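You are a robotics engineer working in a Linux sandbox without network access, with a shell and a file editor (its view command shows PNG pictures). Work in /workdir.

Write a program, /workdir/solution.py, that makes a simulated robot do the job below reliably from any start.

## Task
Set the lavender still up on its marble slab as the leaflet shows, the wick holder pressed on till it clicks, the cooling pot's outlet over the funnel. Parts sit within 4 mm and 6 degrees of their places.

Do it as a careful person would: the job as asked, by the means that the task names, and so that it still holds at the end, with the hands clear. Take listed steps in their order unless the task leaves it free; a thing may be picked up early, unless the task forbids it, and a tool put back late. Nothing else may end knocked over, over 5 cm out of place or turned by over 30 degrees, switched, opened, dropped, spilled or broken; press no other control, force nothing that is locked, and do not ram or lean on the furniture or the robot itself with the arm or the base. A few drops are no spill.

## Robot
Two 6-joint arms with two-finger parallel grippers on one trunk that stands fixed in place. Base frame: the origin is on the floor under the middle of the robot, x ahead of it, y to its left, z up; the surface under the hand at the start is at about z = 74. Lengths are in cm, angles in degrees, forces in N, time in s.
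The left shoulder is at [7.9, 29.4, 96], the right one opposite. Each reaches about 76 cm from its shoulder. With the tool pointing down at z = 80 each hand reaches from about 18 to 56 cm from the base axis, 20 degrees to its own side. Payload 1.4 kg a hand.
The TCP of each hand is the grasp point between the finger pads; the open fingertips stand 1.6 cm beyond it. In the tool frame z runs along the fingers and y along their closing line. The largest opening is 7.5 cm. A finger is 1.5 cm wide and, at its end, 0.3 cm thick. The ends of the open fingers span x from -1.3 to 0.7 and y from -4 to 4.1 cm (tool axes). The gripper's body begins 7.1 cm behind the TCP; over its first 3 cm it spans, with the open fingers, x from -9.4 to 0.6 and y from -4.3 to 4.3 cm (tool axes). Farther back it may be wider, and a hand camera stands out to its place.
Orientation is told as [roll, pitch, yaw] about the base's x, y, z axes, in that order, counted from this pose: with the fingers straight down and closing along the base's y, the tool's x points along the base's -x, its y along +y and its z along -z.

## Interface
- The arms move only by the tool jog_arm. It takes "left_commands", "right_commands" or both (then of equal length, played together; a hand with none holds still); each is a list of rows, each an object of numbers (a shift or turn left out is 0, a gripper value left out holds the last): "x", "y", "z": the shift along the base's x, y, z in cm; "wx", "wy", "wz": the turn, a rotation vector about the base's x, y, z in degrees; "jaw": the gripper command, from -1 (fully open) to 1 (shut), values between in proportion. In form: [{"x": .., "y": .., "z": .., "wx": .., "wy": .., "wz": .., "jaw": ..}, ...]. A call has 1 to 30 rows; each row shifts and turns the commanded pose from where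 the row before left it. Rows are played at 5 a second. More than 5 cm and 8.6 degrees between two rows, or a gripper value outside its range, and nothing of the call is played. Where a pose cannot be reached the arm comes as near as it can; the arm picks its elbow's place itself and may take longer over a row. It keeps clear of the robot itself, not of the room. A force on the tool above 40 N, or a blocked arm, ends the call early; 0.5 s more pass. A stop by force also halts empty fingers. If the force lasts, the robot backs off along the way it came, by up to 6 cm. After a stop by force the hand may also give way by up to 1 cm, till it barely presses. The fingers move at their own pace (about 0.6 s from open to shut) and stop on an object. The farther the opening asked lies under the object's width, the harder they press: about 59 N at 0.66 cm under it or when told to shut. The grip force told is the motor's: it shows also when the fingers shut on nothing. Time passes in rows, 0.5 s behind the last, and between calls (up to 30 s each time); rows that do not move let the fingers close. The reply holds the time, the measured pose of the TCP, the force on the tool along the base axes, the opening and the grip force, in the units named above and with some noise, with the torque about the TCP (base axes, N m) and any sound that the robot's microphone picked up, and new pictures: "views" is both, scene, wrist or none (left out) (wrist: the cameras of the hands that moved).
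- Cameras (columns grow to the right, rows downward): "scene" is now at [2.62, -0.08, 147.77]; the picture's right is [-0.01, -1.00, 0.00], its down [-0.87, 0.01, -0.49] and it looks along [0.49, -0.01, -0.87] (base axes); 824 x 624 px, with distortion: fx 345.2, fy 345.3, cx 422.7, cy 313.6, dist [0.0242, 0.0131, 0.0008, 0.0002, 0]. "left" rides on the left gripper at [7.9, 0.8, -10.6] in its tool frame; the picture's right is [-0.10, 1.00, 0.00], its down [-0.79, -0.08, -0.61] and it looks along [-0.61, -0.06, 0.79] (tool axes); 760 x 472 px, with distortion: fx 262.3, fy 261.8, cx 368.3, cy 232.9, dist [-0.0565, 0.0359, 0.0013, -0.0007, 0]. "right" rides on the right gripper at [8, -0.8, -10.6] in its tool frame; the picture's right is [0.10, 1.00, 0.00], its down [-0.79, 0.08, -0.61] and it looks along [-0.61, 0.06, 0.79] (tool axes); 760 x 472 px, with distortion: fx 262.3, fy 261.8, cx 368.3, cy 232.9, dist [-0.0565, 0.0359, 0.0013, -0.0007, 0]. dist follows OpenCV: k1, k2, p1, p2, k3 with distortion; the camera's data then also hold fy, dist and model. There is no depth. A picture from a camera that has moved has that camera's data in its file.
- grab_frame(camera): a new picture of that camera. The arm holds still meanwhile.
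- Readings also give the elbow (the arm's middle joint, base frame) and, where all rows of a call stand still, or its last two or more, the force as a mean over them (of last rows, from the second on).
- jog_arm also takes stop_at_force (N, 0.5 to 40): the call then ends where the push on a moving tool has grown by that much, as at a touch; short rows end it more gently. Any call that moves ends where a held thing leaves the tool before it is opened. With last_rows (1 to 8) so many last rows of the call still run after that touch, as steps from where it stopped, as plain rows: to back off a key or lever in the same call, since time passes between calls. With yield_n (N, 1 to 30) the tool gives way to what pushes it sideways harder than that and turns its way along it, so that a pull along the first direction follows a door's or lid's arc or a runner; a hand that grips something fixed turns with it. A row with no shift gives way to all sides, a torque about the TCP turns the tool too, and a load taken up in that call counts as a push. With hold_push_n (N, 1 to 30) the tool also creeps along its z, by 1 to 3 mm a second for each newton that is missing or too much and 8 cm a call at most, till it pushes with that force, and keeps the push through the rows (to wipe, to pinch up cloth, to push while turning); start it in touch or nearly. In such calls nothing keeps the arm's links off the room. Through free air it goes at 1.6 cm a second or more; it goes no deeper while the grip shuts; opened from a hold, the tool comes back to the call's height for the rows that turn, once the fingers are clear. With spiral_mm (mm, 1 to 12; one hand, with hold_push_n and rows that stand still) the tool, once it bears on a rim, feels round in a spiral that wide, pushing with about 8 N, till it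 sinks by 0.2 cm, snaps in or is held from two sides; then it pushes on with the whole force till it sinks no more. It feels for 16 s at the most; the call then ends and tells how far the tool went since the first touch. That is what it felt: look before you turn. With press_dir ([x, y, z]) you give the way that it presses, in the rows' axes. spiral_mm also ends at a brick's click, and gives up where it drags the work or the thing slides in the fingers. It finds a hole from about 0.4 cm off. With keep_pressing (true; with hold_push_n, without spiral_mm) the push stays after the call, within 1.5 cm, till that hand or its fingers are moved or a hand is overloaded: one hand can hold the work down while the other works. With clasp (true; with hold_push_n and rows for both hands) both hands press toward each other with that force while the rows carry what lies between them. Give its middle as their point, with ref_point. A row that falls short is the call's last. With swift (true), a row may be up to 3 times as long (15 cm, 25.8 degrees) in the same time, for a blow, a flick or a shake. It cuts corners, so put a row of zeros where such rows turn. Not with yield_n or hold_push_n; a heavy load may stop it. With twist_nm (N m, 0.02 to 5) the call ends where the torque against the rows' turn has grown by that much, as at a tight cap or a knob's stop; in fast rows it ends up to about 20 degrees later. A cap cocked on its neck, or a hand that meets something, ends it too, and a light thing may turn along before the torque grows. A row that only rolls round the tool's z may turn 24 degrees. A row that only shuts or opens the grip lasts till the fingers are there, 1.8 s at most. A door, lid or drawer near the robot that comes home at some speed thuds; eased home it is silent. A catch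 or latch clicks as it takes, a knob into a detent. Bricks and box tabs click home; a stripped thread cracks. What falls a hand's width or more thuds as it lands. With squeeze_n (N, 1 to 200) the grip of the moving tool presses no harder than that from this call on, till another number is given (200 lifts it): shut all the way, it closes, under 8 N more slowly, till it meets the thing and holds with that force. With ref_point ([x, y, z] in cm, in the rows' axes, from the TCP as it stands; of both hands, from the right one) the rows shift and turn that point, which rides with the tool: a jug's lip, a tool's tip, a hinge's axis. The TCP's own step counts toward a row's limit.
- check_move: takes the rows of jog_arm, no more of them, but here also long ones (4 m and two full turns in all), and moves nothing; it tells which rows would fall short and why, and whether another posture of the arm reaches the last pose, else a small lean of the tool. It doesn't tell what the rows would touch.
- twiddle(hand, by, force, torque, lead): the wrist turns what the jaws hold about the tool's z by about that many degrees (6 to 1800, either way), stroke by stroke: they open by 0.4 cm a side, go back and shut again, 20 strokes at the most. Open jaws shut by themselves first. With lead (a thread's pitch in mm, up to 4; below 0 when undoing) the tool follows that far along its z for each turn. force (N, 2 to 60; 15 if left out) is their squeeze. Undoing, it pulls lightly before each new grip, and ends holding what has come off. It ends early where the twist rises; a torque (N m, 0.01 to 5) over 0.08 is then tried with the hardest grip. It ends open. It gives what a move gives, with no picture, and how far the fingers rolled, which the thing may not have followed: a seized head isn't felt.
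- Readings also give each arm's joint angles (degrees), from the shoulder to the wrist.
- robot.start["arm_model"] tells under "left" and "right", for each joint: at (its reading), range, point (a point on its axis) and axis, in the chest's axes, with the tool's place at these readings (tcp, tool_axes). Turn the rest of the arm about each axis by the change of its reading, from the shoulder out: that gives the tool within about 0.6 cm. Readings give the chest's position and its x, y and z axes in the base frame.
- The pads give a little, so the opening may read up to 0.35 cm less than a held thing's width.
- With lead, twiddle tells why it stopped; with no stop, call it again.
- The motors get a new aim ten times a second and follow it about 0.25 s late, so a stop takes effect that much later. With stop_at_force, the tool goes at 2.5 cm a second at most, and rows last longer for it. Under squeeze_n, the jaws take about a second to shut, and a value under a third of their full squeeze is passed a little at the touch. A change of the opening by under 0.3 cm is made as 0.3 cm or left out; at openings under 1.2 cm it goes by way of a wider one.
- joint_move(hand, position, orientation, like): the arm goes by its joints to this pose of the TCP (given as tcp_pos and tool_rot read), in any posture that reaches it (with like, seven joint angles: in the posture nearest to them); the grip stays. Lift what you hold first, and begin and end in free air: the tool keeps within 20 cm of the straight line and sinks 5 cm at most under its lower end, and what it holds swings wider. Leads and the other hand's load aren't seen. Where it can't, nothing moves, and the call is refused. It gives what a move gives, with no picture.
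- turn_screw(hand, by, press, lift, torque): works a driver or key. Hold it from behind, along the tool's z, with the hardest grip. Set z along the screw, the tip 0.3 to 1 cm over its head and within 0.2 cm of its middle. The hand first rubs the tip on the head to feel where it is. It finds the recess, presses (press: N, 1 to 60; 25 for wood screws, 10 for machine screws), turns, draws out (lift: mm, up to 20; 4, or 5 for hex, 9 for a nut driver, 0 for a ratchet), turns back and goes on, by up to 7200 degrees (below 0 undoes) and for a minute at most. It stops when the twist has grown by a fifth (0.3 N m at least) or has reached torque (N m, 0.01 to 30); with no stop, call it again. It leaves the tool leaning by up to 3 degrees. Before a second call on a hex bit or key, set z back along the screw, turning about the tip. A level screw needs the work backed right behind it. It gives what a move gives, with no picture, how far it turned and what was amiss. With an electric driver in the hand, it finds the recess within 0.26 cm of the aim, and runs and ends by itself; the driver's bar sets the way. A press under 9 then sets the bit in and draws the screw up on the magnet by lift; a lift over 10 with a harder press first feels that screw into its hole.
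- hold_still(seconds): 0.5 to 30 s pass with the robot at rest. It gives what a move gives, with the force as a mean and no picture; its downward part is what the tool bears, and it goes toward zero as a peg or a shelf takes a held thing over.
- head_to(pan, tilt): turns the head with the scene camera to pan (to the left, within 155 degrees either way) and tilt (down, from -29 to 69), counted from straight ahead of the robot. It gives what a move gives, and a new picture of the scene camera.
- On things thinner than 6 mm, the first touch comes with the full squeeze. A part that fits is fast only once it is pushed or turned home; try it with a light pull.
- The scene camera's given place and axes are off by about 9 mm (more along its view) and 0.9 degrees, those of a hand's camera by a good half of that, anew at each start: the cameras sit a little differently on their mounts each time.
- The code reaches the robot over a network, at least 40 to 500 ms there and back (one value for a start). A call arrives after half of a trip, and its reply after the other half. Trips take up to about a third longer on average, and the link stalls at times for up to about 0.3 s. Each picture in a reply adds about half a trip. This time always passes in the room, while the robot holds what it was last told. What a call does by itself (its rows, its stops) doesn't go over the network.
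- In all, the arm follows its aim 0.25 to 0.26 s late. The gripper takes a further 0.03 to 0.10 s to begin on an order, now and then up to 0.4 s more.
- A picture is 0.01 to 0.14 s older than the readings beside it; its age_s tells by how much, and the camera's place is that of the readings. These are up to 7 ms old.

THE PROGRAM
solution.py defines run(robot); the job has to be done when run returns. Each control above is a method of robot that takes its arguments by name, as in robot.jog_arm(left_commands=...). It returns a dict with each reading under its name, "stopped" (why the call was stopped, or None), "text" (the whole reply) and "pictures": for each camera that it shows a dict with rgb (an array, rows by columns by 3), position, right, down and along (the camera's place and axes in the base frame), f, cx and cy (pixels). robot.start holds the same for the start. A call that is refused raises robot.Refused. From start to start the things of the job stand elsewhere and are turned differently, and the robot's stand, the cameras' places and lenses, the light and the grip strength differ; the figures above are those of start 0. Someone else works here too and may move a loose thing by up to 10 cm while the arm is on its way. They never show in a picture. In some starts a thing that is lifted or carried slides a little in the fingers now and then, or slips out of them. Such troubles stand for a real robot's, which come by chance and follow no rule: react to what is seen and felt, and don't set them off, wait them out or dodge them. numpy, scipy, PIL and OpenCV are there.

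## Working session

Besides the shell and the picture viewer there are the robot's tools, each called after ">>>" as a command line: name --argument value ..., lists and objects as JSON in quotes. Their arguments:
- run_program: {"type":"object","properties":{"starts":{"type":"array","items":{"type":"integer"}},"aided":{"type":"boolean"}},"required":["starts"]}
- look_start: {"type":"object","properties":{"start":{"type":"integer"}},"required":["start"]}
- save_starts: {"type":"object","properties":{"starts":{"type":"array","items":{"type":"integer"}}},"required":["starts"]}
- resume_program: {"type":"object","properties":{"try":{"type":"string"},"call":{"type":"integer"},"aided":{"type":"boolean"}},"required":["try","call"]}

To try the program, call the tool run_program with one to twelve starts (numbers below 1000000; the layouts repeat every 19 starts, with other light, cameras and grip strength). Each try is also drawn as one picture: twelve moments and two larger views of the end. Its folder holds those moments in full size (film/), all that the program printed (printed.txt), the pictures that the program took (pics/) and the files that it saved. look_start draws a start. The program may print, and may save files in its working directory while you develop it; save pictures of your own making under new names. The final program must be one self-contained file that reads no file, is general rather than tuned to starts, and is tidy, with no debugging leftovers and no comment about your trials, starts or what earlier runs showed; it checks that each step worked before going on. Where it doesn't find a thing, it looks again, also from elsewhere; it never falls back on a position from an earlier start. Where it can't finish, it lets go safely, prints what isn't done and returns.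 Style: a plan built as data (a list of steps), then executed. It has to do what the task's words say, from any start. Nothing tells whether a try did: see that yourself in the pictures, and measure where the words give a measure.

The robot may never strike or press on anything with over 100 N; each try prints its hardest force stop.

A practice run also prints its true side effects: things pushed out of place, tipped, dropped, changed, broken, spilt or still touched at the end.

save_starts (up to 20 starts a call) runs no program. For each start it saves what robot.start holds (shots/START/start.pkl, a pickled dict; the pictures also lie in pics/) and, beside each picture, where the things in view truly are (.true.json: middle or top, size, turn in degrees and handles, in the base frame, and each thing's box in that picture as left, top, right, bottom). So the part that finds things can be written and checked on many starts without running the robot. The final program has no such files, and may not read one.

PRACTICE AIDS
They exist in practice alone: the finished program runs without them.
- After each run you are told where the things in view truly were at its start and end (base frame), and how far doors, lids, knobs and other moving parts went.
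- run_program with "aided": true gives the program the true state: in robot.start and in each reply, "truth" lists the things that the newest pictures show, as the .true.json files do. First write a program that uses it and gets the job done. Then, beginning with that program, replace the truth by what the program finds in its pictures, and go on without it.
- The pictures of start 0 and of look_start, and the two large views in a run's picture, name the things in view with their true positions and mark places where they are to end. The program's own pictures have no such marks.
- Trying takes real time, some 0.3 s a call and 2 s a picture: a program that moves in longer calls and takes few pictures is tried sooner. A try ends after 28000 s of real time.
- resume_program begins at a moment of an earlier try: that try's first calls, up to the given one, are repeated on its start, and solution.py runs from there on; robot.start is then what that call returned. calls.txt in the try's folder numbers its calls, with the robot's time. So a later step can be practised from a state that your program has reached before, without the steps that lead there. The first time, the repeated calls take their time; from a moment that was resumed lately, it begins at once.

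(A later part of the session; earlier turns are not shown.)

```bash
cd /workdir/dev && cat src/20_arm.py src/30_kit.py
```

```text
# ---------------------------------------------------------------------------------- arm model

SIDES = {"left": 1, "right": -1}
JOINT_LOW = np.array([-143, -83, 25, -84, 8, -113])
JOINT_HIGH = np.array([168, 113, 165, 84, 172, 113])
STRAIGHT_AHEAD = np.array([0, 0, 90, 0, 90, 0])
POINTING_DOWN = np.diag([-1.0, 1.0, -1.0])
WIDEST = 7.5
PAD = np.array([-0.2, 0, 0.9])
MOUNTS = {"left": pose((7.95, 0.78, -10.59), rotation((-0.4964, -0.5471, 1.6018))),
          "right": pose((7.97, -0.76, -10.58), rotation((-0.5333, -0.4837, 1.4157)))}
# One finger's outline as its camera sees it: x, y outward from the pad, z in the tool frame.
FINGER = np.array([(-4.8, 0.02, -4.2), (-1.6, 0, 0.47), (-0.52, 0, 1.58), (0.48, 0, 1.56),
                   (0.57, 0.21, 1.49), (0.6, 0.68, -1.24), (0.58, 1.89, -4.07)])


def aim(azimuth, pitch):
    """Tool axes with a level closing line, leaning by pitch from straight down toward azimuth."""
    return about(UP, azimuth) @ about((0, -1, 0), pitch) @ POINTING_DOWN


def finger_spheres():
    rows = []
    for z in (1.45, 0.95, 0.3, -0.5, -1.4, -2.4, -3.5, -4.7, -6.0):
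        radius = np.interp(z, (-6.0, -4.1, -1.3, 1.5), (1.5, 1.05, 0.42, 0.15))
        front, back = 0.7 - radius, np.interp(z, (-6.5, 0.4, 1.6), (-8.3, -1.5, -0.4)) + radius
        count = int((front - back) / max(0.6, 1.5 * radius)) + 2
        rows += [(x, radius, z, radius) for x in np.linspace(front, back, count)]
    return np.array(rows)


class Linkage:
    """The nominal kinematics of one arm, and spheres that fill its links."""

    def __init__(self, hand):
        self.side = side = SIDES[hand]
        self.base = np.array([6, 30 * side, 96.0])
        self.pivots = self.base + [(0, 0, 0), (2, 0, 0), (2, 0, 26.4), (26.5, 0, 32.4), (33.9, 0, 32.4), (33.9, 0, 32.4)]
        self.axes = np.array([(0, 0, -side), (0, 1, 0), (0, 1, 0), (0, 1, 0), (0, 0, side), (-side, 0, 0)], float)
        self.tip = pose(self.base + (50.53, 0, 28), np.array([[0, 0, 1], [0, 1, 0], [-1, 0, 0.0]]))
        self.limbs = [(1, [(2, 0, z, 5) for z in (8, 14, 20)] + [(2, 0, 26.4, 6.5)]),
                      (2, [(x, 0, 32.4, 4.2) for x in (4, 9, 14, 18, 22, 26.5)]),
                      (3, [(33.9, 0, 39.4, 4.7), (30, 0, 36, 3)]),
                      (4, [(33.9, 0, 32.4, 4.0)])]
        camera = apply(MOUNTS[hand], np.array(list(product((-0.5, 0.5), (-0.5, 0.5), (-1.55, -0.55)))))
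        stalk = np.linspace(camera.mean(0), (-2, 0, -13.5), 8)[1:]
        body = [(x, y, -8.4, 1.9) for x in (-1, -4.4, -7.8) for y in (-2.9, 0, 2.9)]
        self.hand = np.array(body + [(-4.4, 0, -11, 3.4), (-4.4, 0, -13.8, 3.4)]
                             + [(*point, 0.62) for point in np.vstack([camera, stalk])])
        self.finger = finger_spheres()
        self.limb_count = sum(len(rows) for _, rows in self.limbs)

    def frames(self, joints):
        """How each link has moved from the straight-ahead posture."""
        result, frame = [], np.eye(4)
        for pivot, axis, angle in zip(self.pivots, self.axes, np.moveaxis(joints - STRAIGHT_AHEAD, -1, 0)):
            turn = about(axis, angle)
            frame = frame @ pose(pivot - turn @ pivot, turn)
            result.append(frame)
        return result

    def tool(self, joints):
        return self.frames(joints)[-1] @ self.tip

    def jacobian(self, joints, point):
        """The motion of a point that rides with the tool, for each degree of each joint."""
        frames = np.array(self.frames(joints))
        axes = np.einsum("jab,jb->ja", frames[:, :3, :3], self.axes)
        pivots = apply(frames, self.pivots[:, None])[:, 0]
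        return np.radians(np.c_[np.cross(axes, point - pivots), axes].T)

    def weight_moments(self, joints):
        """The torque of the arm's own weight on each joint, in N m."""
        frames = self.frames(joints)
        links = ((1, (2, 0, 13), 14), (2, (14, 0, 30), 10), (3, (32, 0, 35), 4.5), (4, (34, 0, 32), 4), (5, (42, 0, 31.5), 7))
        return sum(-weight / 100 * np.degrees(self.jacobian(joints, apply(frames[k], self.base + at)[0])[2])
                   * (np.arange(6) <= k) for k, at, weight in links)

    def solve(self, tools):
        """The joint angles for tool poses; NaN where they are out of reach."""
        x, z = tools[..., :3, 0], tools[..., :3, 2]
        wrist = tools[..., :3, 3] - 16.63 * z - 4.4 * x - self.base
        azimuth = heading(wrist)
        axes = about(UP, -azimuth) @ tools[..., :3, :3]
        swing = np.degrees(np.arcsin(np.clip(axes[..., 1, 2], -1, 1)))
        dip = np.arctan2(-axes[..., 2, 2], axes[..., 0, 2])
        rest = about(UP, -swing) @ about((0, 1, 0), -np.degrees(dip)) @ axes
        roll = np.degrees(np.arctan2(rest[..., 1, 0], -rest[..., 2, 0]))
        out, up = norm(wrist[..., :2]) - 2 - 7.4 * np.cos(dip), wrist[..., 2] + 7.4 * np.sin(dip)
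        upper, lower = 26.4, np.hypot(24.5, 6)
        cosine = (out ** 2 + up ** 2 - upper ** 2 - lower ** 2) / (2 * upper * lower)
        bend = np.arccos(np.where(abs(cosine) <= 1, cosine, np.nan))
        shoulder = np.degrees(np.arctan2(out, up) - np.arctan2(lower * np.sin(bend), upper + lower * np.cos(bend)))
        elbow = np.degrees(bend + np.arctan2(6, 24.5))
        return np.stack([-self.side * azimuth, shoulder, elbow, np.degrees(dip) - shoulder - elbow + 90,
                         90 + self.side * swing, -self.side * roll], axis=-1)

    def spheres(self, joints, opening, load=np.zeros((0, 3))):
        """Centres and radii: first the fingers, then a load given in the tool frame, hand, arm."""
        frames = self.frames(joints)
        finger = self.finger + [0, opening / 2, 0, 0]
        riding = np.vstack([finger, finger * [1, -1, 1, 1], np.c_[load, np.zeros(len(load))], self.hand])
        groups = [(frames[-1] @ self.tip, riding)]
        groups += [(frames[link], np.array(rows) + np.r_[self.base, 0]) for link, rows in self.limbs]
        return (np.concatenate([apply(frame, rows[:, :3]) for frame, rows in groups], axis=-2),
                np.concatenate([rows[:, 3] for _, rows in groups]))


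def joint_room(joints):
    """Degrees left to the nearest joint limit; negative where a pose is out of reach."""
    return np.nan_to_num(np.minimum(joints - JOINT_LOW, JOINT_HIGH - joints).min(-1), nan=-1)


LINKAGES = {hand: Linkage(hand) for hand in SIDES}




# ------------------------------------------------------------------------------------ the kit

@dataclass(frozen=True)
class Grip:
    """A grip across an upright band: its width, and how far down the fingertips reach.

    A pinch on a wall lies `beside` the part's axis by the wall's radius.
    """
    width: float
    tips: float
    beside: float = 0.0
    squeeze: float = 60.0
    steepest: float = 75.0

    @property
    def opening(self):
        return min(self.width + 2.0, WIDEST)

    def tools(self, azimuths, pitches):
        """Tool poses in the part's frame."""
        axes, tilt = aim(azimuths, pitches), np.radians(pitches)
        height = self.tips + 0.68 * np.cos(tilt) + np.maximum(0.68 * np.sin(tilt), -0.32 * np.sin(tilt))
        return pose(height[..., None] * UP + axes @ ((0, self.beside, 0) - PAD), axes)


def wall_grips(width, tips, radius):
    return [Grip(width, tips, side * radius, steepest=50) for side in (1, -1)]


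KIT = {
    "slab": Part("white", [
        Block("white", (-15.48, -6.78, 0), (15.48, 6.78, 1.34), crease=0.6),
        ring("brass", 2.42, 3.58, 1.34, 2, x=-9.3, crease=0.6),
        ring("brass", 2.97, 3.21, 1.34, 2, x=4.2, crease=0.6),
        ring("brass", 2.28, 2.51, 1.34, 2, x=11.43, crease=0.6),
    ], period=360),
    "burner": Part("brass", [
        Lathe("brass", [(0, 0), (2.05, 0), (2.2, 0.15), (2.2, 2.07, 1), (1.78, 2.4), (0.6, 2.4, 0.5),
                        (0.6, 3.08), (0.48, 3.2, 0.4), (0, 3.2)]),
    ], [Grip(4.4, 1.05)], weight=1.0),
    "wick holder": Part("grey", [
        Lathe("steel", [(0, 0), (1.05, 0), (1.05, 1.3), (0, 1.3)]),
        ring("grey", 0, 1.05, 1.28, 1.3, clarity=0),
        Lathe("white", [(0, 1.3), (0.34, 1.3, 0.3), (0.34, 1.9), (0, 1.9)]),
    ], [Grip(2.1, 0.35)], weight=0.2),
    "trivet": Part("black", [
        *(ring("black", 3.85, 4.25, low, low + 0.97, crease=0.15) for low in (0, 4.83)),
        *(Block("black", (3.88, -0.68, 0.97), (4.17, 0.68, 4.83), standing((0, 0, 0), yaw), crease=0)
          for yaw in (45, 135, 225, 315)),
    ], wall_grips(0.42, 4.4, 4.03), weight=1.2, period=90),
    "boiler": Part("copper", [
        Lathe("copper", [(0, 0), (3.65, 0), (3.65, 0.72, 0), (4.45, 0.72, 0), (4.98, 2.1), (4.98, 3.1),
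                         (4.19, 4.63), (2.93, 5.58, 1), (2.93, 7.4), (2.67, 7.4, 1), (2.56, 7.1),
                         (2.56, 0.7, 0), (0, 0.7)]),
    ], [Grip(5.86, 5.95)], weight=2.8),
    "column": Part("copper", [
        Lathe("copper", [(1.87, 0, 0), (2.38, 0), (2.38, 1.16, 0), (2.9, 1.16), (2.9, 5.7), (2.65, 5.7, 1),
                         (2.56, 5.4), (2.56, 1.4, 0), (1.87, 1.4, 0), (1.87, 0, 0)]),
    ], [Grip(5.8, 3.7)], weight=1.0),
    "sieve": Part("purple", [
        Lathe("steel", [(0, 0), (2.4, 0), (2.4, 2.8), (0.3, 2.8, 0), (0.3, 4.6, 0), (0.65, 4.6), (0.65, 6), (0, 6)]),
        ring("purple", 0.4, 2.1, 2.8, 2.9, clarity=0),
    ], [Grip(1.3, 4.7)], weight=0.4),
    "dome": Part("copper", [
        Lathe("copper", [(0, 0), (2.39, 0), (2.39, 0.92, 0), (2.87, 0.92, 0), (3.44, 1.9), (3.44, 2.76),
                         (2.54, 3.93), (1.16, 4.99, 1), (1.16, 6.6), (0.89, 6.6, 0.3), (0.71, 6.4, 1),
                         (0.71, 5, 0), (0, 5)]),
    ], [Grip(2.32, 5.25)], weight=1.2),
    "flask": Part("blue", [
        Lathe("blue", [(0, 0), (2.1, 0), (2.1, 2.39, 0.7), (0.94, 3.52, 0.3), (0.94, 5), (0.72, 5, 0.5),
                       (0.6, 4.85), (0.6, 3, 0), (0, 3)]),
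    ], [Grip(1.88, 3.75, squeeze=22)], weight=0.6),
    "funnel": Part("white", [
        Lathe("white", [(0, 0), (0.42, 0), (0.55, 0.22), (0.55, 0.92), (1.8, 2.1, 1), (1.8, 2.9),
                        (1.47, 2.9), (1.47, 2.11, 0.5), (0.15, 1.1), (0, 1.1)]),
    ], [Grip(3.6, 1.7, squeeze=22)], weight=0.15),
    "pedestal": Part("walnut", [
        Lathe("walnut", [(0, 0), (2.8, 0), (2.8, 0.92, 0.7), (1.59, 2.16, 0.3), (1.59, 4.4), (2.8, 5.6, 1),
                         (2.8, 7), (2.24, 7, 0.3), (2.08, 6.8, 0.7), (2.08, 6.41, 0.5), (0, 6.41)]),
    ], [Grip(5.6, 5.4)], weight=1.0),
    "pot": Part("copper", [
        Lathe("copper", [(0, 0), (1.9, 0), (1.9, 0.58, 0), (3.41, 0.58), (3.41, 7.2), (3.52, 7.5), (3.2, 7.5, 1),
                         (3.13, 7.2), (3.13, 1, 0), (0, 1)]),
        *tube("brass", [(3.3, 1.92), (6.9, 1.72), (7.2, 1.45), (7.21, 1)], 0.3),
    ], wall_grips(0.35, 5.7, 3.25), weight=1.8, period=360, mark=(0, 0, 3.8)),
    "coil": Part("copper", [
        Lathe("brass", [(0, 0), (3, 0), (3, 0.31, 0.5), (0, 0.31)]),
        ring("copper", 1.6, 2.45, 0.31, 6.2, clarity=0),
        rod("brass", (0, 0, 6.2), (0, 0, 8.42), 0.48),
        Lathe("brass", [(0, 8.42), (1.14, 8.42), (1.14, 10.5), (0.88, 10.5, 0.3), (0.71, 10.29, 1),
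                        (0.71, 9, 0), (0, 9)]),
    ], [Grip(2.28, 8.6)], weight=1.2),
    "pipe": Part("copper", [
        Lathe("brass", [(0, 4.7), (0.57, 4.7), (0.57, 5.88, 0), (1.05, 5.88, 0.3), (1.05, 6.26), (0.78, 6.26, 0),
                        (0.78, 9.5), (0.48, 9.5, 0.5), (0.48, 8.2, 0), (0, 8.2)]),
        Lathe("brass", [(0, 0), (0.57, 0), (0.57, 1.18, 0), (1.05, 1.18, 0.3), (1.05, 1.7), (0, 1.7)],
              pose((13.5, 0, 0))),
        *tube("copper", [(0.3, 7.16), (4.52, 7.9), (10.36, 6.19), (13.11, 4.69), (13.56, 3.78), (13.5, 1.7)], 0.53),
    ], [Grip(1.56, 7.0), Grip(1.56, 8.15)], weight=0.9, period=360, feet=[(0, 0, 4.7), (13.5, 0, 0)]),
    "thermometer": Part("white", [
        Lathe("steel", [(0, 0), (0.36, 0), (0.36, 1.2, 0), (1.5, 1.2), (1.5, 2.3), (0, 2.3)]),
        Lathe("white", [(0, 2.29), (1.35, 2.29, -1), (1.35, 2.31), (0, 2.31)], clarity=0.5),
    ], [Grip(3.0, 1.0, squeeze=22)], weight=0.2),
    "pipe rest": Part("wood", [
        Block("wood", (-2.25, -7.02, 0), (15.78, 2.0, 1.76), crease=0.5),
        Lathe("wood", [(0, 1.76), (1.27, 1.76, 0), (1.27, 6.48), (0, 6.48)]),
    ], period=360, mark=(6.75, -2.5, 1.76)),
    "leaflet": Part("white", [
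        Block("white", (-21, 0, 0.1), (21, 0.3, 30.6), pose(axes=about((1, 0, 0), -29.0))),
        Block("card", (-17, 10, 0), (17, 19.3, 14), clarity=0),
    ], period=360, mark=(0, 3, 5)),
}


@dataclass(frozen=True)
class Step:
    """Puts a part on its seat, a point in the frame of what it stands on, `depth` deep in it.

    On its way down it has to come `over` things of that height. A part with a second foot
    has that `also` in another part. `turn` is its yaw against the slab, the pipe rest or, on
    the bare table, the robot.
    """
    part: str
    onto: str
    seat: tuple
    depth: float
    over: float = 0.0
    clicks: bool = False
    also: str = ""
    turn: float = 0.0

    @property
    def approach(self):
        """The height above the seat from which the part goes straight down."""
        return max(self.depth, self.over) + 2.0


PLAN = [
    Step("burner", "slab", (-9.3, 0, 1.36), 0.64),
    Step("wick holder", "burner", (0, 0, 2.4), 0.8, clicks=True),
    Step("trivet", "slab", (-9.3, 0, 1.36), 0.64, over=4.3),
    Step("boiler", "trivet", (0, 0, 5.08), 0.72),
    Step("column", "boiler", (0, 0, 6.24), 1.16),
    Step("sieve", "column", (0, 0, 1.4), 4.3),
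    Step("dome", "column", (0, 0, 4.78), 0.92, over=2.6),
    Step("flask", "slab", (11.43, 0, 1.36), 0.64),
    Step("funnel", "flask", (0, 0, 3.95), 1.05),
    Step("pedestal", "slab", (4.2, 0, 1.36), 0.64),
    Step("pot", "pedestal", (0, 0, 6.42), 0.58),
    Step("coil", "pot", (0, 0, 1.1), 6.4),
    Step("pipe", "dome", (0, 0, 0.72), 1.2, also="coil"),
    Step("thermometer", "pipe", (0, 0, 8.3), 1.2),
]
PIPE_AT_REST = Step("pipe", "pipe rest", (0, 0, 0.6), 1.2)
```

```bash
cd /workdir/dev && cat src/40_sight.py src/42_fit.py src/45_find.py
```

```text
# ----------------------------------------------------------------------------------- pictures

DIRECTIONS = 8
CLEAR_EDGE = 0.035
REACH = 60
MARGINS = ((0, 0), (REACH, REACH), (REACH, REACH))
PAINTS = ["table", "white", "grey", "black", "blue", "purple", "wood", "copper", "brass", "walnut"]


class View:
    """One picture, with its lens and the pose of its camera (x right, y down, z along)."""

    def __init__(self, picture):
        self.rgb, self.dist = picture["rgb"], np.array(picture["dist"], float)
        self.focal = np.array([picture["f"], picture["fy"]])
        self.centre = np.array([picture["cx"], picture["cy"]])
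        axes = np.array([picture["right"], picture["down"], picture["along"]]).T
        self.eye = pose(picture["position"], Rotation.from_matrix(axes).as_matrix())
        self.tones = cv2.GaussianBlur(np.sqrt(self.rgb.astype(np.float32) / 255 + 0.02), (0, 0), 0.7)
        self.free = np.pad(np.ones(np.subtract(self.rgb.shape[:2], 6), np.uint8), 3)

    def pixels(self, points):
        seen = local(self.eye, points)
        x, y = np.moveaxis(seen[..., :2] / np.maximum(seen[..., 2:], 0.5), -1, 0)
        k1, k2, p1, p2, _ = self.dist
        r = np.minimum(x * x + y * y, 6)
        gain = 1 + k1 * r + k2 * r * r + 2 * p1 * y + 2 * p2 * x
        return np.stack([x * gain + p2 * r, y * gain + p1 * r], -1) * self.focal + self.centre

    def rays(self, pixels):
        plane = (np.reshape(pixels, (-1, 1, 2)) - self.centre) / self.focal
        plane = cv2.undistortPointsIter(plane, np.eye(3), self.dist, None, None, (3, 30, 1e-8))[:, 0]
        return unit(np.c_[plane, np.ones(len(plane))]) @ self.eye[:3, :3].T

    def meeting(self, pixels, height):
        """Where the rays through pixels meet a level plane."""
        rays = self.rays(pixels)
        return self.eye[:3, 3] + rays * ((height - self.eye[2, 3]) / np.minimum(rays[:, 2], -1e-3))[:, None]

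    def sample(self, image, pixels):
        if not len(pixels):
            return np.zeros(pixels.shape[:-1] + image.shape[2:])
        values = cv2.remap(image, pixels.reshape(len(pixels), -1, 2).astype(np.float32), None, cv2.INTER_LINEAR)
        return values.reshape(pixels.shape[:-1] + image.shape[2:])

    def shows(self, points):
        inside = self.sample(self.free, self.pixels(points)) > 0
        return inside & (local(self.eye, points)[:, 2] > 3)

    def mask_fingers(self, tool, opening):
        outline = np.vstack([FINGER, (0.6, 3.4, -6.3), (0.6, 3.4, -8), (-4.8, 0, -8)]) + [0, opening / 2, 0]
        covered = np.zeros_like(self.free)
        for side in (1, -1):
            cv2.fillPoly(covered, [np.round(self.pixels(apply(tool, outline * [1, side, 1]))).astype(np.int32)], 1)
        covered[335:] = 1
        self.free[cv2.dilate(covered, np.ones((9, 9), np.uint8)) > 0] = 0

    def mask_spheres(self, centres, radii):
        depths = local(self.eye, centres)[:, 2]
        ahead = depths > np.maximum(0.4 * norm(centres - self.eye[:3, 3]), 5)
        for pixel, radius in zip(self.pixels(centres[ahead]), ((1.2 * radii + 2) * self.focal[0] / depths)[ahead]):
            cv2.circle(self.free, tuple(int(p) for p in pixel), int(radius), 0, -1)

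    def peaks(self, pixels, normals, reach):
        """Offsets and strengths of the edges that cross the lines along the normals."""
        steps = np.arange(-2 * reach - 3, 2 * reach + 4) / 2
        lines = pixels[:, None] + steps[:, None] * normals[:, None]
        beside = 1.2 * normals[:, None, ::-1] * [1, -1]
        tones = sum(self.sample(self.tones, lines + k * beside) for k in (-1, 0, 1)) / 3
        slope = norm(tones[:, 2:] - tones[:, :-2])
        left, middle, right = slope[:, :-2], slope[:, 1:-1], slope[:, 2:]
        peak = (middle > left) & (middle >= right) & (self.sample(self.free, lines[:, 2:-2]) > 0)
        return steps[2:-2] + peak * (left - right) / np.minimum(left - 2 * middle + right, -1e-9) / 4, middle * peak

    @cached_property
    def ridges(self):
        """For each of several directions, where edges run across it, less the clutter about."""
        dx, dy = (cv2.Sobel(self.tones, -1, *order, scale=0.25) for order in ((1, 0), (0, 1)))
        xx, xy, yy = (cv2.transform(a * b, np.ones((1, 3))) for a, b in ((dx, dx), (dx, dy), (dy, dy)))
        layers = []
        for angle in np.arange(DIRECTIONS) * np.pi / DIRECTIONS:
            cos, sin = float(np.cos(angle)), float(np.sin(angle))
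            across = np.maximum(cos * cos * xx + 2 * cos * sin * xy + sin * sin * yy, 0)
            ridge = np.minimum(np.sqrt(across) * (across / (xx + yy + 1e-6)) ** 2 / 0.07, 1) * self.free
            layers.append(cv2.GaussianBlur(ridge, (0, 0), 0.9) - 0.7 * cv2.blur(ridge, (13, 13)))
        return np.pad(layers, MARGINS)

    @cached_property
    def paints(self):
        """For each paint, how much each pixel looks like it, judged against the table top."""
        logs = np.log(cv2.GaussianBlur(self.rgb.astype(np.float32), (0, 0), 0.7) + 8)
        spots = np.array(list(product(range(28, 75, 2), range(-46, 47, 2), [TABLE])))
        spots = spots[self.shows(spots)]
        samples = self.sample(logs, self.pixels(spots)) if len(spots) else logs[::20, ::20].reshape(-1, 3)
        warmth = samples[:, 0] - samples[:, 2]
        red, green, blue = cv2.split(logs - np.median(samples[warmth <= np.percentile(warmth, 70)], axis=0))
        warm, leaf, light = red - blue, green - (red + blue) / 2, (red + green + blue) / 3
        metal, yellow = ramp(warm, 0.5, 1.1), leaf / np.maximum(warm, 0.5)
        pale = ramp(warm, 0.06, 0.22) * ramp(warm, 0.7, 0.5)
        looks = {"table": ramp(abs(warm), 0.25, 0.12) * ramp(abs(leaf), 0.12, 0.06) * ramp(light, -0.9, -0.6),
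                 "white": pale * ramp(light, -0.25, 0.15),
                 "grey": pale * ramp(light, -0.7, -0.4) * ramp(light, 0.55, 0.3),
                 "black": ramp(light, -0.6, -1.0) * ramp(abs(warm), 0.7, 0.45),
                 "blue": ramp(warm, -0.3, -0.65),
                 "purple": ramp(leaf, -0.12, -0.3) * ramp(warm, 0.6, 0.3),
                 "wood": ramp(warm, 0.42, 0.6) * ramp(warm, 1.3, 1.0) * ramp(light, -0.6, -0.2),
                 "copper": metal * ramp(yellow, 0.28, 0.17),
                 "brass": metal * ramp(yellow, 0.1, 0.2),
                 "walnut": metal * ramp(abs(yellow - 0.13), 0.16, 0.07) * ramp(light, -0.2, -0.5)}
        return np.pad([looks[paint] * self.free for paint in PAINTS], MARGINS)

    def paint(self, name):
        return self.paints[PAINTS.index(name), REACH:-REACH, REACH:-REACH]


def first(row):
    return row[0]


def ramp(values, zero, one):
    return np.clip((values - zero) / (one - zero), 0, 1)


def slide(stack, layers, pixels, weights, reach):
    """The weighted sum of a stack's layers at pixels, for every shift of them up to reach."""
    columns, rows = np.round(pixels).astype(int).T + REACH - reach
    windows = sliding_window_view(stack, (2 * reach + 1,) * 2, axis=(1, 2))[layers, rows, columns]
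    return np.tensordot(weights.astype(np.float32), windows, 1)


def summits(score, count):
    """The shifts at the highest local peaks of a score, with their heights."""
    rows, columns = np.nonzero(score == cv2.dilate(score, np.ones((3, 3), np.uint8)))
    best = np.argsort(-score[rows, columns])[:count]
    return np.c_[columns, rows][best] - len(score) // 2, score[rows, columns][best]


def paint_score(view, part, frame, reach, others=()):
    """How well the colours inside and around a part's outline suit it, for every shift."""
    eye, corners = view.eye[:3, 3], view.pixels(apply(frame, part.skin))
    low, size = corners.min(0), np.ptp(corners, axis=0)
    step = np.sqrt(size.prod()) / 20 + 0.1
    grid = np.stack(np.meshgrid(*[np.arange(a - 4 * step, a + b + 4 * step, step) for a, b in zip(low, size)]), -1)
    pixels = grid.reshape(-1, 2)
    rays, distance = view.rays(pixels), norm(apply(frame, part.middle)[0] - eye)
    usable = view.sample(view.free, pixels) > 0
    for other, place in others:
        usable &= ~other.hides(local(place, eye + rays * distance), local(place, eye))
    paints = np.full(len(pixels), "", object)
    for shape in part.shapes:
        place = frame @ shape.frame
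        paints[shape.hides(local(place, eye + rays * (distance + part.radius)), local(place, eye))] = shape.paint
    covered = (paints != "").astype(np.uint8).reshape(grid.shape[:2])
    around = usable & (cv2.dilate(covered, np.ones((7, 7), np.uint8)) > cv2.dilate(covered, None)).ravel()
    paints[around] = part.paint
    inside = usable & np.isin(paints, PAINTS) & ~around
    weights = (inside / max(inside.sum(), 1) - around / max(around.sum(), 1))[inside | around]
    layers = np.array([PAINTS.index(paint) for paint in paints[inside | around]], int)
    return slide(view.paints, layers, pixels[inside | around], weights, reach)


class Outline:
    """The edges of a part that a view ought to show."""

    def __init__(self, view, part, frame, others=()):
        self.eye = local(frame, view.eye[:3, 3])
        self.gap = np.clip(4 * norm(self.eye - part.middle) / view.focal[0], part.radius / 25, 0.8)
        rows = part.edges(self.eye, self.gap)
        points = apply(frame, rows[:, :3])
        keep = view.shows(points)
        for other, place in others:
            sight = unit(view.eye[:3, 3] - points)
            near = keep & (norm(np.cross(apply(place, other.middle) - points, sight)) < other.radius)
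            if near.any():
                keep[near] = ~other.hides(local(place, points[near]), local(place, view.eye[:3, 3]))
        self.view, self.rows, self.weights = view, rows[keep], rows[keep, 6]
        self.share = self.weights.sum() / (rows[:, 6].sum() + 1e-9)
        self.enough = self.weights.sum() > (8 if self.share > 0.3 else 30)

    def middle(self, frame):
        return apply(frame, np.average(self.rows[:, :3], 0, self.weights))[0]

    def drawn(self, frame):
        """Pixels, their normals, and how far the body's motions move them along these."""
        points = apply(frame, self.rows[:, :3])
        pixels = self.view.pixels(points)
        slopes = (self.view.pixels(points[:, None] + 1e-3 * np.eye(3)) - pixels[:, None]) * 1e3
        along = unit(np.einsum("na,nab->nb", self.rows[:, 3:6] @ frame[:3, :3].T, slopes))
        normals = along[:, ::-1] * [1, -1]
        pull = np.einsum("nab,nb->na", slopes, normals)
        return pixels, normals, np.c_[pull, np.cross(points - frame[:3, 3], pull)]

    def overlap(self, frame, reach):
        """How well the outline lies on the picture's edges, for every shift up to reach."""
        pixels, normals, _ = self.drawn(frame)
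        layers = np.round(heading(normals) / 180 * DIRECTIONS).astype(int) % DIRECTIONS
        return slide(self.view.ridges, layers, pixels, self.weights / self.weights.sum(), reach)


def nearest_edges(offsets, strengths, expected, width):
    merit = np.minimum(strengths, 2 * CLEAR_EDGE) * np.exp(-0.5 * ((offsets - expected[:, None]) / width) ** 2)
    best = np.arange(len(merit)), merit.argmax(1)
    return offsets[best], np.minimum(strengths[best] / CLEAR_EDGE, 1) ** 2


def settle(outline, frame, expected, stiffness, widths):
    """Pulls an outline onto the edges near it, against springs toward the expected pose."""
    for width in widths:
        pixels, normals, jacobian = outline.drawn(frame)
        offsets, strengths = outline.view.peaks(pixels, normals, int(2 * width + 2))
        step, strain = np.zeros(6), motion_between(expected, frame)
        for _ in range(4):
            found, clear = nearest_edges(offsets, strengths, jacobian @ step, width)
            trust = outline.weights * clear / (1 + ((found - jacobian @ step) / (0.6 * width)) ** 2) ** 2
            information = (jacobian.T * trust) @ jacobian / width ** 2
            pull = (jacobian.T * trust) @ found / width ** 2
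            step = np.linalg.solve(information + stiffness, pull - stiffness @ strain)
        frame = nudged(frame, step)
    return frame, information, trust.sum() / outline.weights.sum()



SEEN = 0.22


@dataclass
class Fit:
    """A pose that suits a picture, with what the picture alone says about it."""
    frame: np.ndarray
    information: np.ndarray
    pull: np.ndarray
    quality: float
    surprise: float
    outline: Outline

    @property
    def merit(self):
        return self.quality - 0.006 * self.surprise

    @property
    def convincing(self):
        return self.quality > SEEN

    def evidence(self, expected):
        """Information matrix and vector about the expected pose, capped for the shapes' flaws."""
        view, middle = self.outline.view, self.outline.middle(self.frame)
        sight = middle - view.eye[:3, 3]
        pixels = self.outline.drawn(self.frame)[0]
        flaw = 0.3 / (norm(pixels.std(0)) + 1) + 0.002
        floor = block_diag(np.eye(3) * (0.2 * norm(sight) / view.focal[0] + 0.01) ** 2
                           + np.outer(sight, sight) * flaw ** 2, np.eye(3) * (1.5 * flaw) ** 2)
        lever = carried(self.frame[:3, 3] - middle)
        cap = np.linalg.inv(np.eye(6) + self.information @ lever @ floor @ lever.T)
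        return cap @ self.information, cap @ (self.information @ motion_between(expected, self.frame) + self.pull)


def guesses(outline, part, expected, spread, others):
    """Poses within the spread at which an outline roughly meets the picture, and by how many pixels."""
    view, middle = outline.view, outline.middle(expected)
    jacobian = outline.drawn(expected)[2]
    metric = (jacobian.T * outline.weights) @ jacobian / outline.weights.sum()
    blur = np.sqrt(np.trace(metric @ spread))
    if blur < 1.2:
        return [expected], blur
    shifting = (view.pixels(middle + 1e-3 * np.eye(3)) - view.pixels(middle)).T * 1e3 @ carried(middle - expected[:3, 3])[:3]
    shift_spread = shifting @ spread @ shifting.T + 0.3 * np.eye(2)
    gain = spread @ shifting.T @ np.linalg.inv(shift_spread)
    root = np.linalg.cholesky(spread - gain @ shifting @ spread + 1e-10 * np.eye(6))
    sizes, modes = np.linalg.eigh(root.T @ metric @ root)
    count = int(min(np.sqrt(sizes[-1]), 6))
    reach = int(min(3.5 * np.sqrt(shift_spread.diagonal().max()) + 2, REACH))
    shifts = np.stack(np.meshgrid(*[np.arange(-reach, reach + 1)] * 2), -1)
    base = -0.006 * np.sum(shifts @ np.linalg.inv(shift_spread) * shifts, axis=-1)
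    if blur > 2.5 and part.paint:
        base += 0.6 * paint_score(view, part, expected, reach, others)
    found = []
    for amount in np.arange(-count, count + 1) * 2.5 / max(count, 1):
        frame = nudged(expected, amount * root @ modes[:, -1])
        score = (outline.overlap(frame, reach) + base - 0.006 * amount ** 2).astype(np.float32)
        found += [(height, nudged(frame, gain @ shift)) for shift, height in zip(*summits(score, 2))]
    found.sort(key=first, reverse=True)
    return [frame for height, frame in found[:4] if height > found[0][0] - 0.12], np.sqrt(sizes[:-1].sum() + 1)


def fit(view, part, expected, spread, others=()):
    """The best fit of a part to a view, or None where too little of it would show."""
    outline = Outline(view, part, expected, others)
    if not outline.enough:
        return None
    spread = spread + np.diag(np.repeat([0.02, 0.002], 3) ** 2)
    stiffness, fits = np.linalg.inv(spread), []
    starts, blur = guesses(outline, part, expected, spread, others)
    for frame in starts:
        if blur > 1.2:
            frame = settle(outline, frame, expected, stiffness, [w for w in (8, 5, 3, 2) if w < 1 + blur])[0]
        again = outline if frame is expected else Outline(view, part, frame, others)
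        if again.enough:
            frame, information, quality = settle(again, frame, expected, stiffness, (1.5, 1, 1))
            strain = motion_between(expected, frame)
            fits.append(Fit(frame, information, stiffness @ strain, quality, strain @ stiffness @ strain, again))
    return max(fits, key=lambda each: each.merit, default=None)


class Fingers:
    """The outline of the open fingers, which shows how a camera sits on its hand."""
    paint, middle, radius = None, np.zeros(3), 5.0

    @staticmethod
    def edges(eye, gap):
        rows = []
        for side, (start, end) in product((1, -1), zip(FINGER, FINGER[1:])):
            count = max(3, int(norm(end - start) / gap))
            points = start + (np.arange(count)[:, None] + 0.5) / count * (end - start) + (0, WIDEST / 2, 0)
            rows.append(np.c_[points, np.tile(np.r_[unit(end - start), 1], (count, 1))] * (1, side, 1, 1, side, 1, 1))
        return np.vstack(rows)


# ------------------------------------------------------------------- finding parts on the table

LARGE = ("slab", "leaflet", "pipe rest")
LIKELY = 0.95
# What tells the yaw of a nearly round part: a line along its spout or post, and the gap to the free space beside it.
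FINS = {"pot": (np.linspace((3.9, 0, 1.88), (7.0, 0, 1.72), 12), 0.85),
        "trivet": (np.linspace((2.85, 2.85, 1.3), (2.85, 2.85, 4.5), 12), 1.3)}


def table_spots(view):
    """A grid of points on as much of the table top as the view shows."""
    top = view.paint("table") > 0.5
    top = cv2.morphologyEx(top.astype(np.uint8), cv2.MORPH_OPEN, np.ones((7, 7), np.uint8))
    spots = np.array(list(product(np.arange(20, 92, 0.7), np.arange(-64, 64, 0.7), [TABLE])))
    spots = spots[view.shows(spots)]
    pieces = cv2.connectedComponents(cv2.dilate(top, np.ones((11, 11), np.uint8)))[1] * top
    middle = view.sample(pieces.astype(np.float32), np.round(view.pixels(spots[abs(spots[:, 1]) < 35])))
    if not middle.any():
        return spots[:0]
    piece = np.bincount(middle[middle > 0].astype(int)).argmax()
    cv2.fillConvexPoly(top, cv2.convexHull(cv2.findNonZero((pieces == piece).astype(np.uint8))), 2)
    return spots[view.sample(top, view.pixels(spots)) == 2]


def likeness(view, part, frame, reach):
    """The best score of a part near a pose on the table, and the pose that has it."""
    outline = Outline(view, part, frame)
    if outline.share < 0.35:
        return 0.0, frame
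    score = outline.overlap(frame, reach) * min(1, outline.share + 0.3) + paint_score(view, part, frame, reach)
    (shift,), (height,) = summits(score, 1)
    mark = apply(frame, part.mark)
    return height, pose(view.meeting(view.pixels(mark) + shift, mark[0, 2])[0] - mark[0]) @ frame


def candidates(view, spots, part, yaws):
    """Likely poses of an upright part on the table, with their scores."""
    if not len(spots):
        return []
    spacing = np.clip(0.55 * part.radius, 2, 10)
    scale = view.focal[0] / np.median(norm(spots - view.eye[:3, 3]))
    paint = cv2.GaussianBlur(view.paint(part.paint), (0, 0), 0.25 * min(part.radius, 15) * scale + 0.5)
    amounts = view.sample(paint, view.pixels(spots + part.mark[2] * UP))
    seeds = []
    while amounts.max() > 0.2 and len(seeds) < 30:
        seeds.append(spots[amounts.argmax()])
        amounts[norm(spots - seeds[-1]) < 1.5 * spacing] = 0
    pivot, reach = pose(part.mark * (1, 1, 0)), min(int(0.9 * spacing * scale), REACH)

    def best(frame, turns, reach):
        turned = frame @ pivot @ standing((0, 0, 0), np.array(turns, float)) @ np.linalg.inv(pivot)
        return max((likeness(view, part, each, reach) for each in turned), key=first)

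    found = sorted((best(pose(seed) @ np.linalg.inv(pivot), yaws, reach) for seed in seeds), key=first)[-8:]
    if part.period:
        found = [best(frame, (-8, -4, 0, 4, 8), reach // 2 + 1) for _, frame in found]
    return [best(frame, (-4, -2, 0, 2, 4) if part.period else (0,), reach // 2 + 1) for _, frame in found]


def turned_right(view, name, frame):
    """A part's pose turned to where its spout or posts stand out from the table, and how plainly."""
    part, (line, gap), eye = KIT[name], FINS[name], view.eye[:3, 3]
    frames = frame @ standing((0, 0, 0), np.arange(0, 360, 2.0))
    points = apply(frames, line)
    across = gap * unit(np.cross(points[:, -1:] - points[:, :1], points - eye))
    on, left, right = (view.sample(view.paint("table"), view.pixels(points + k * across)) for k in (0, 1, -1))
    points = points.reshape(-1, 3)
    seen = view.shows(points) & ~part.shapes[0].hides(local(frame, points), local(frame, eye))
    score = (((left + right) / 4 + np.minimum(left, right) / 2 - on - 0.15) * seen.reshape(on.shape)).mean(1)
    score = gaussian_filter1d(score.reshape(-1, part.period // 2).mean(0), 1.5, mode="wrap")
    return frames[score.argmax()], score.max()


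def survey(view, names, known):
    """The poses of the named parts that stand upright in a view, clear of the known things.

    The large things are found first. The small parts then share the likely places out.
    """
    spots, found = table_spots(view), {}
    eye = view.eye[:3, 3]

    def free(points):
        keep = np.ones(len(points), bool)
        for name, frame in {**known, **found}.items():
            keep &= ~KIT[name].hides(local(frame, points), local(frame, eye))
            keep &= KIT[name].distance(local(frame, points * (1, 1, 0) + (TABLE + 0.7) * UP)) > 0.5
        return keep

    for group in [[name] for name in LARGE if name in names] + [[name for name in names if name not in LARGE]]:
        places, scores, frames = [], np.zeros((len(group), 8 * len(group))), {}
        spots = spots[free(spots + UP)]
        for row, name in enumerate(group):
            part = KIT[name]
            yaws = np.arange(0, max(part.period, 1), 20 if name in LARGE else part.period / 3 or 1)
            for score, frame in candidates(view, spots, part, range(-120, -59, 12) if name == "leaflet" else yaws):
                mark = apply(frame, part.mark)
                column = next((k for k, place in enumerate(places) if norm((place - mark)[0, :2]) < 2.8), len(places))
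                places += [mark] * (column == len(places))
                if score > max(scores[row, column], LIKELY * (0.6 if name == "leaflet" else 1)) and free(mark)[0]:
                    scores[row, column], frames[row, column] = score, frame
        for row, column in zip(*linear_sum_assignment(-scores)):
            if (row, column) in frames:
                found[group[row]] = frames[row, column]
        if "pipe rest" in found and "pipe" not in known:
            known = {**known, "pipe": found["pipe rest"] @ pose(PIPE_AT_REST.seat)}
    for name in found.keys() & FINS.keys():
        found[name] = turned_right(view, name, found[name])[0]
    return found
```

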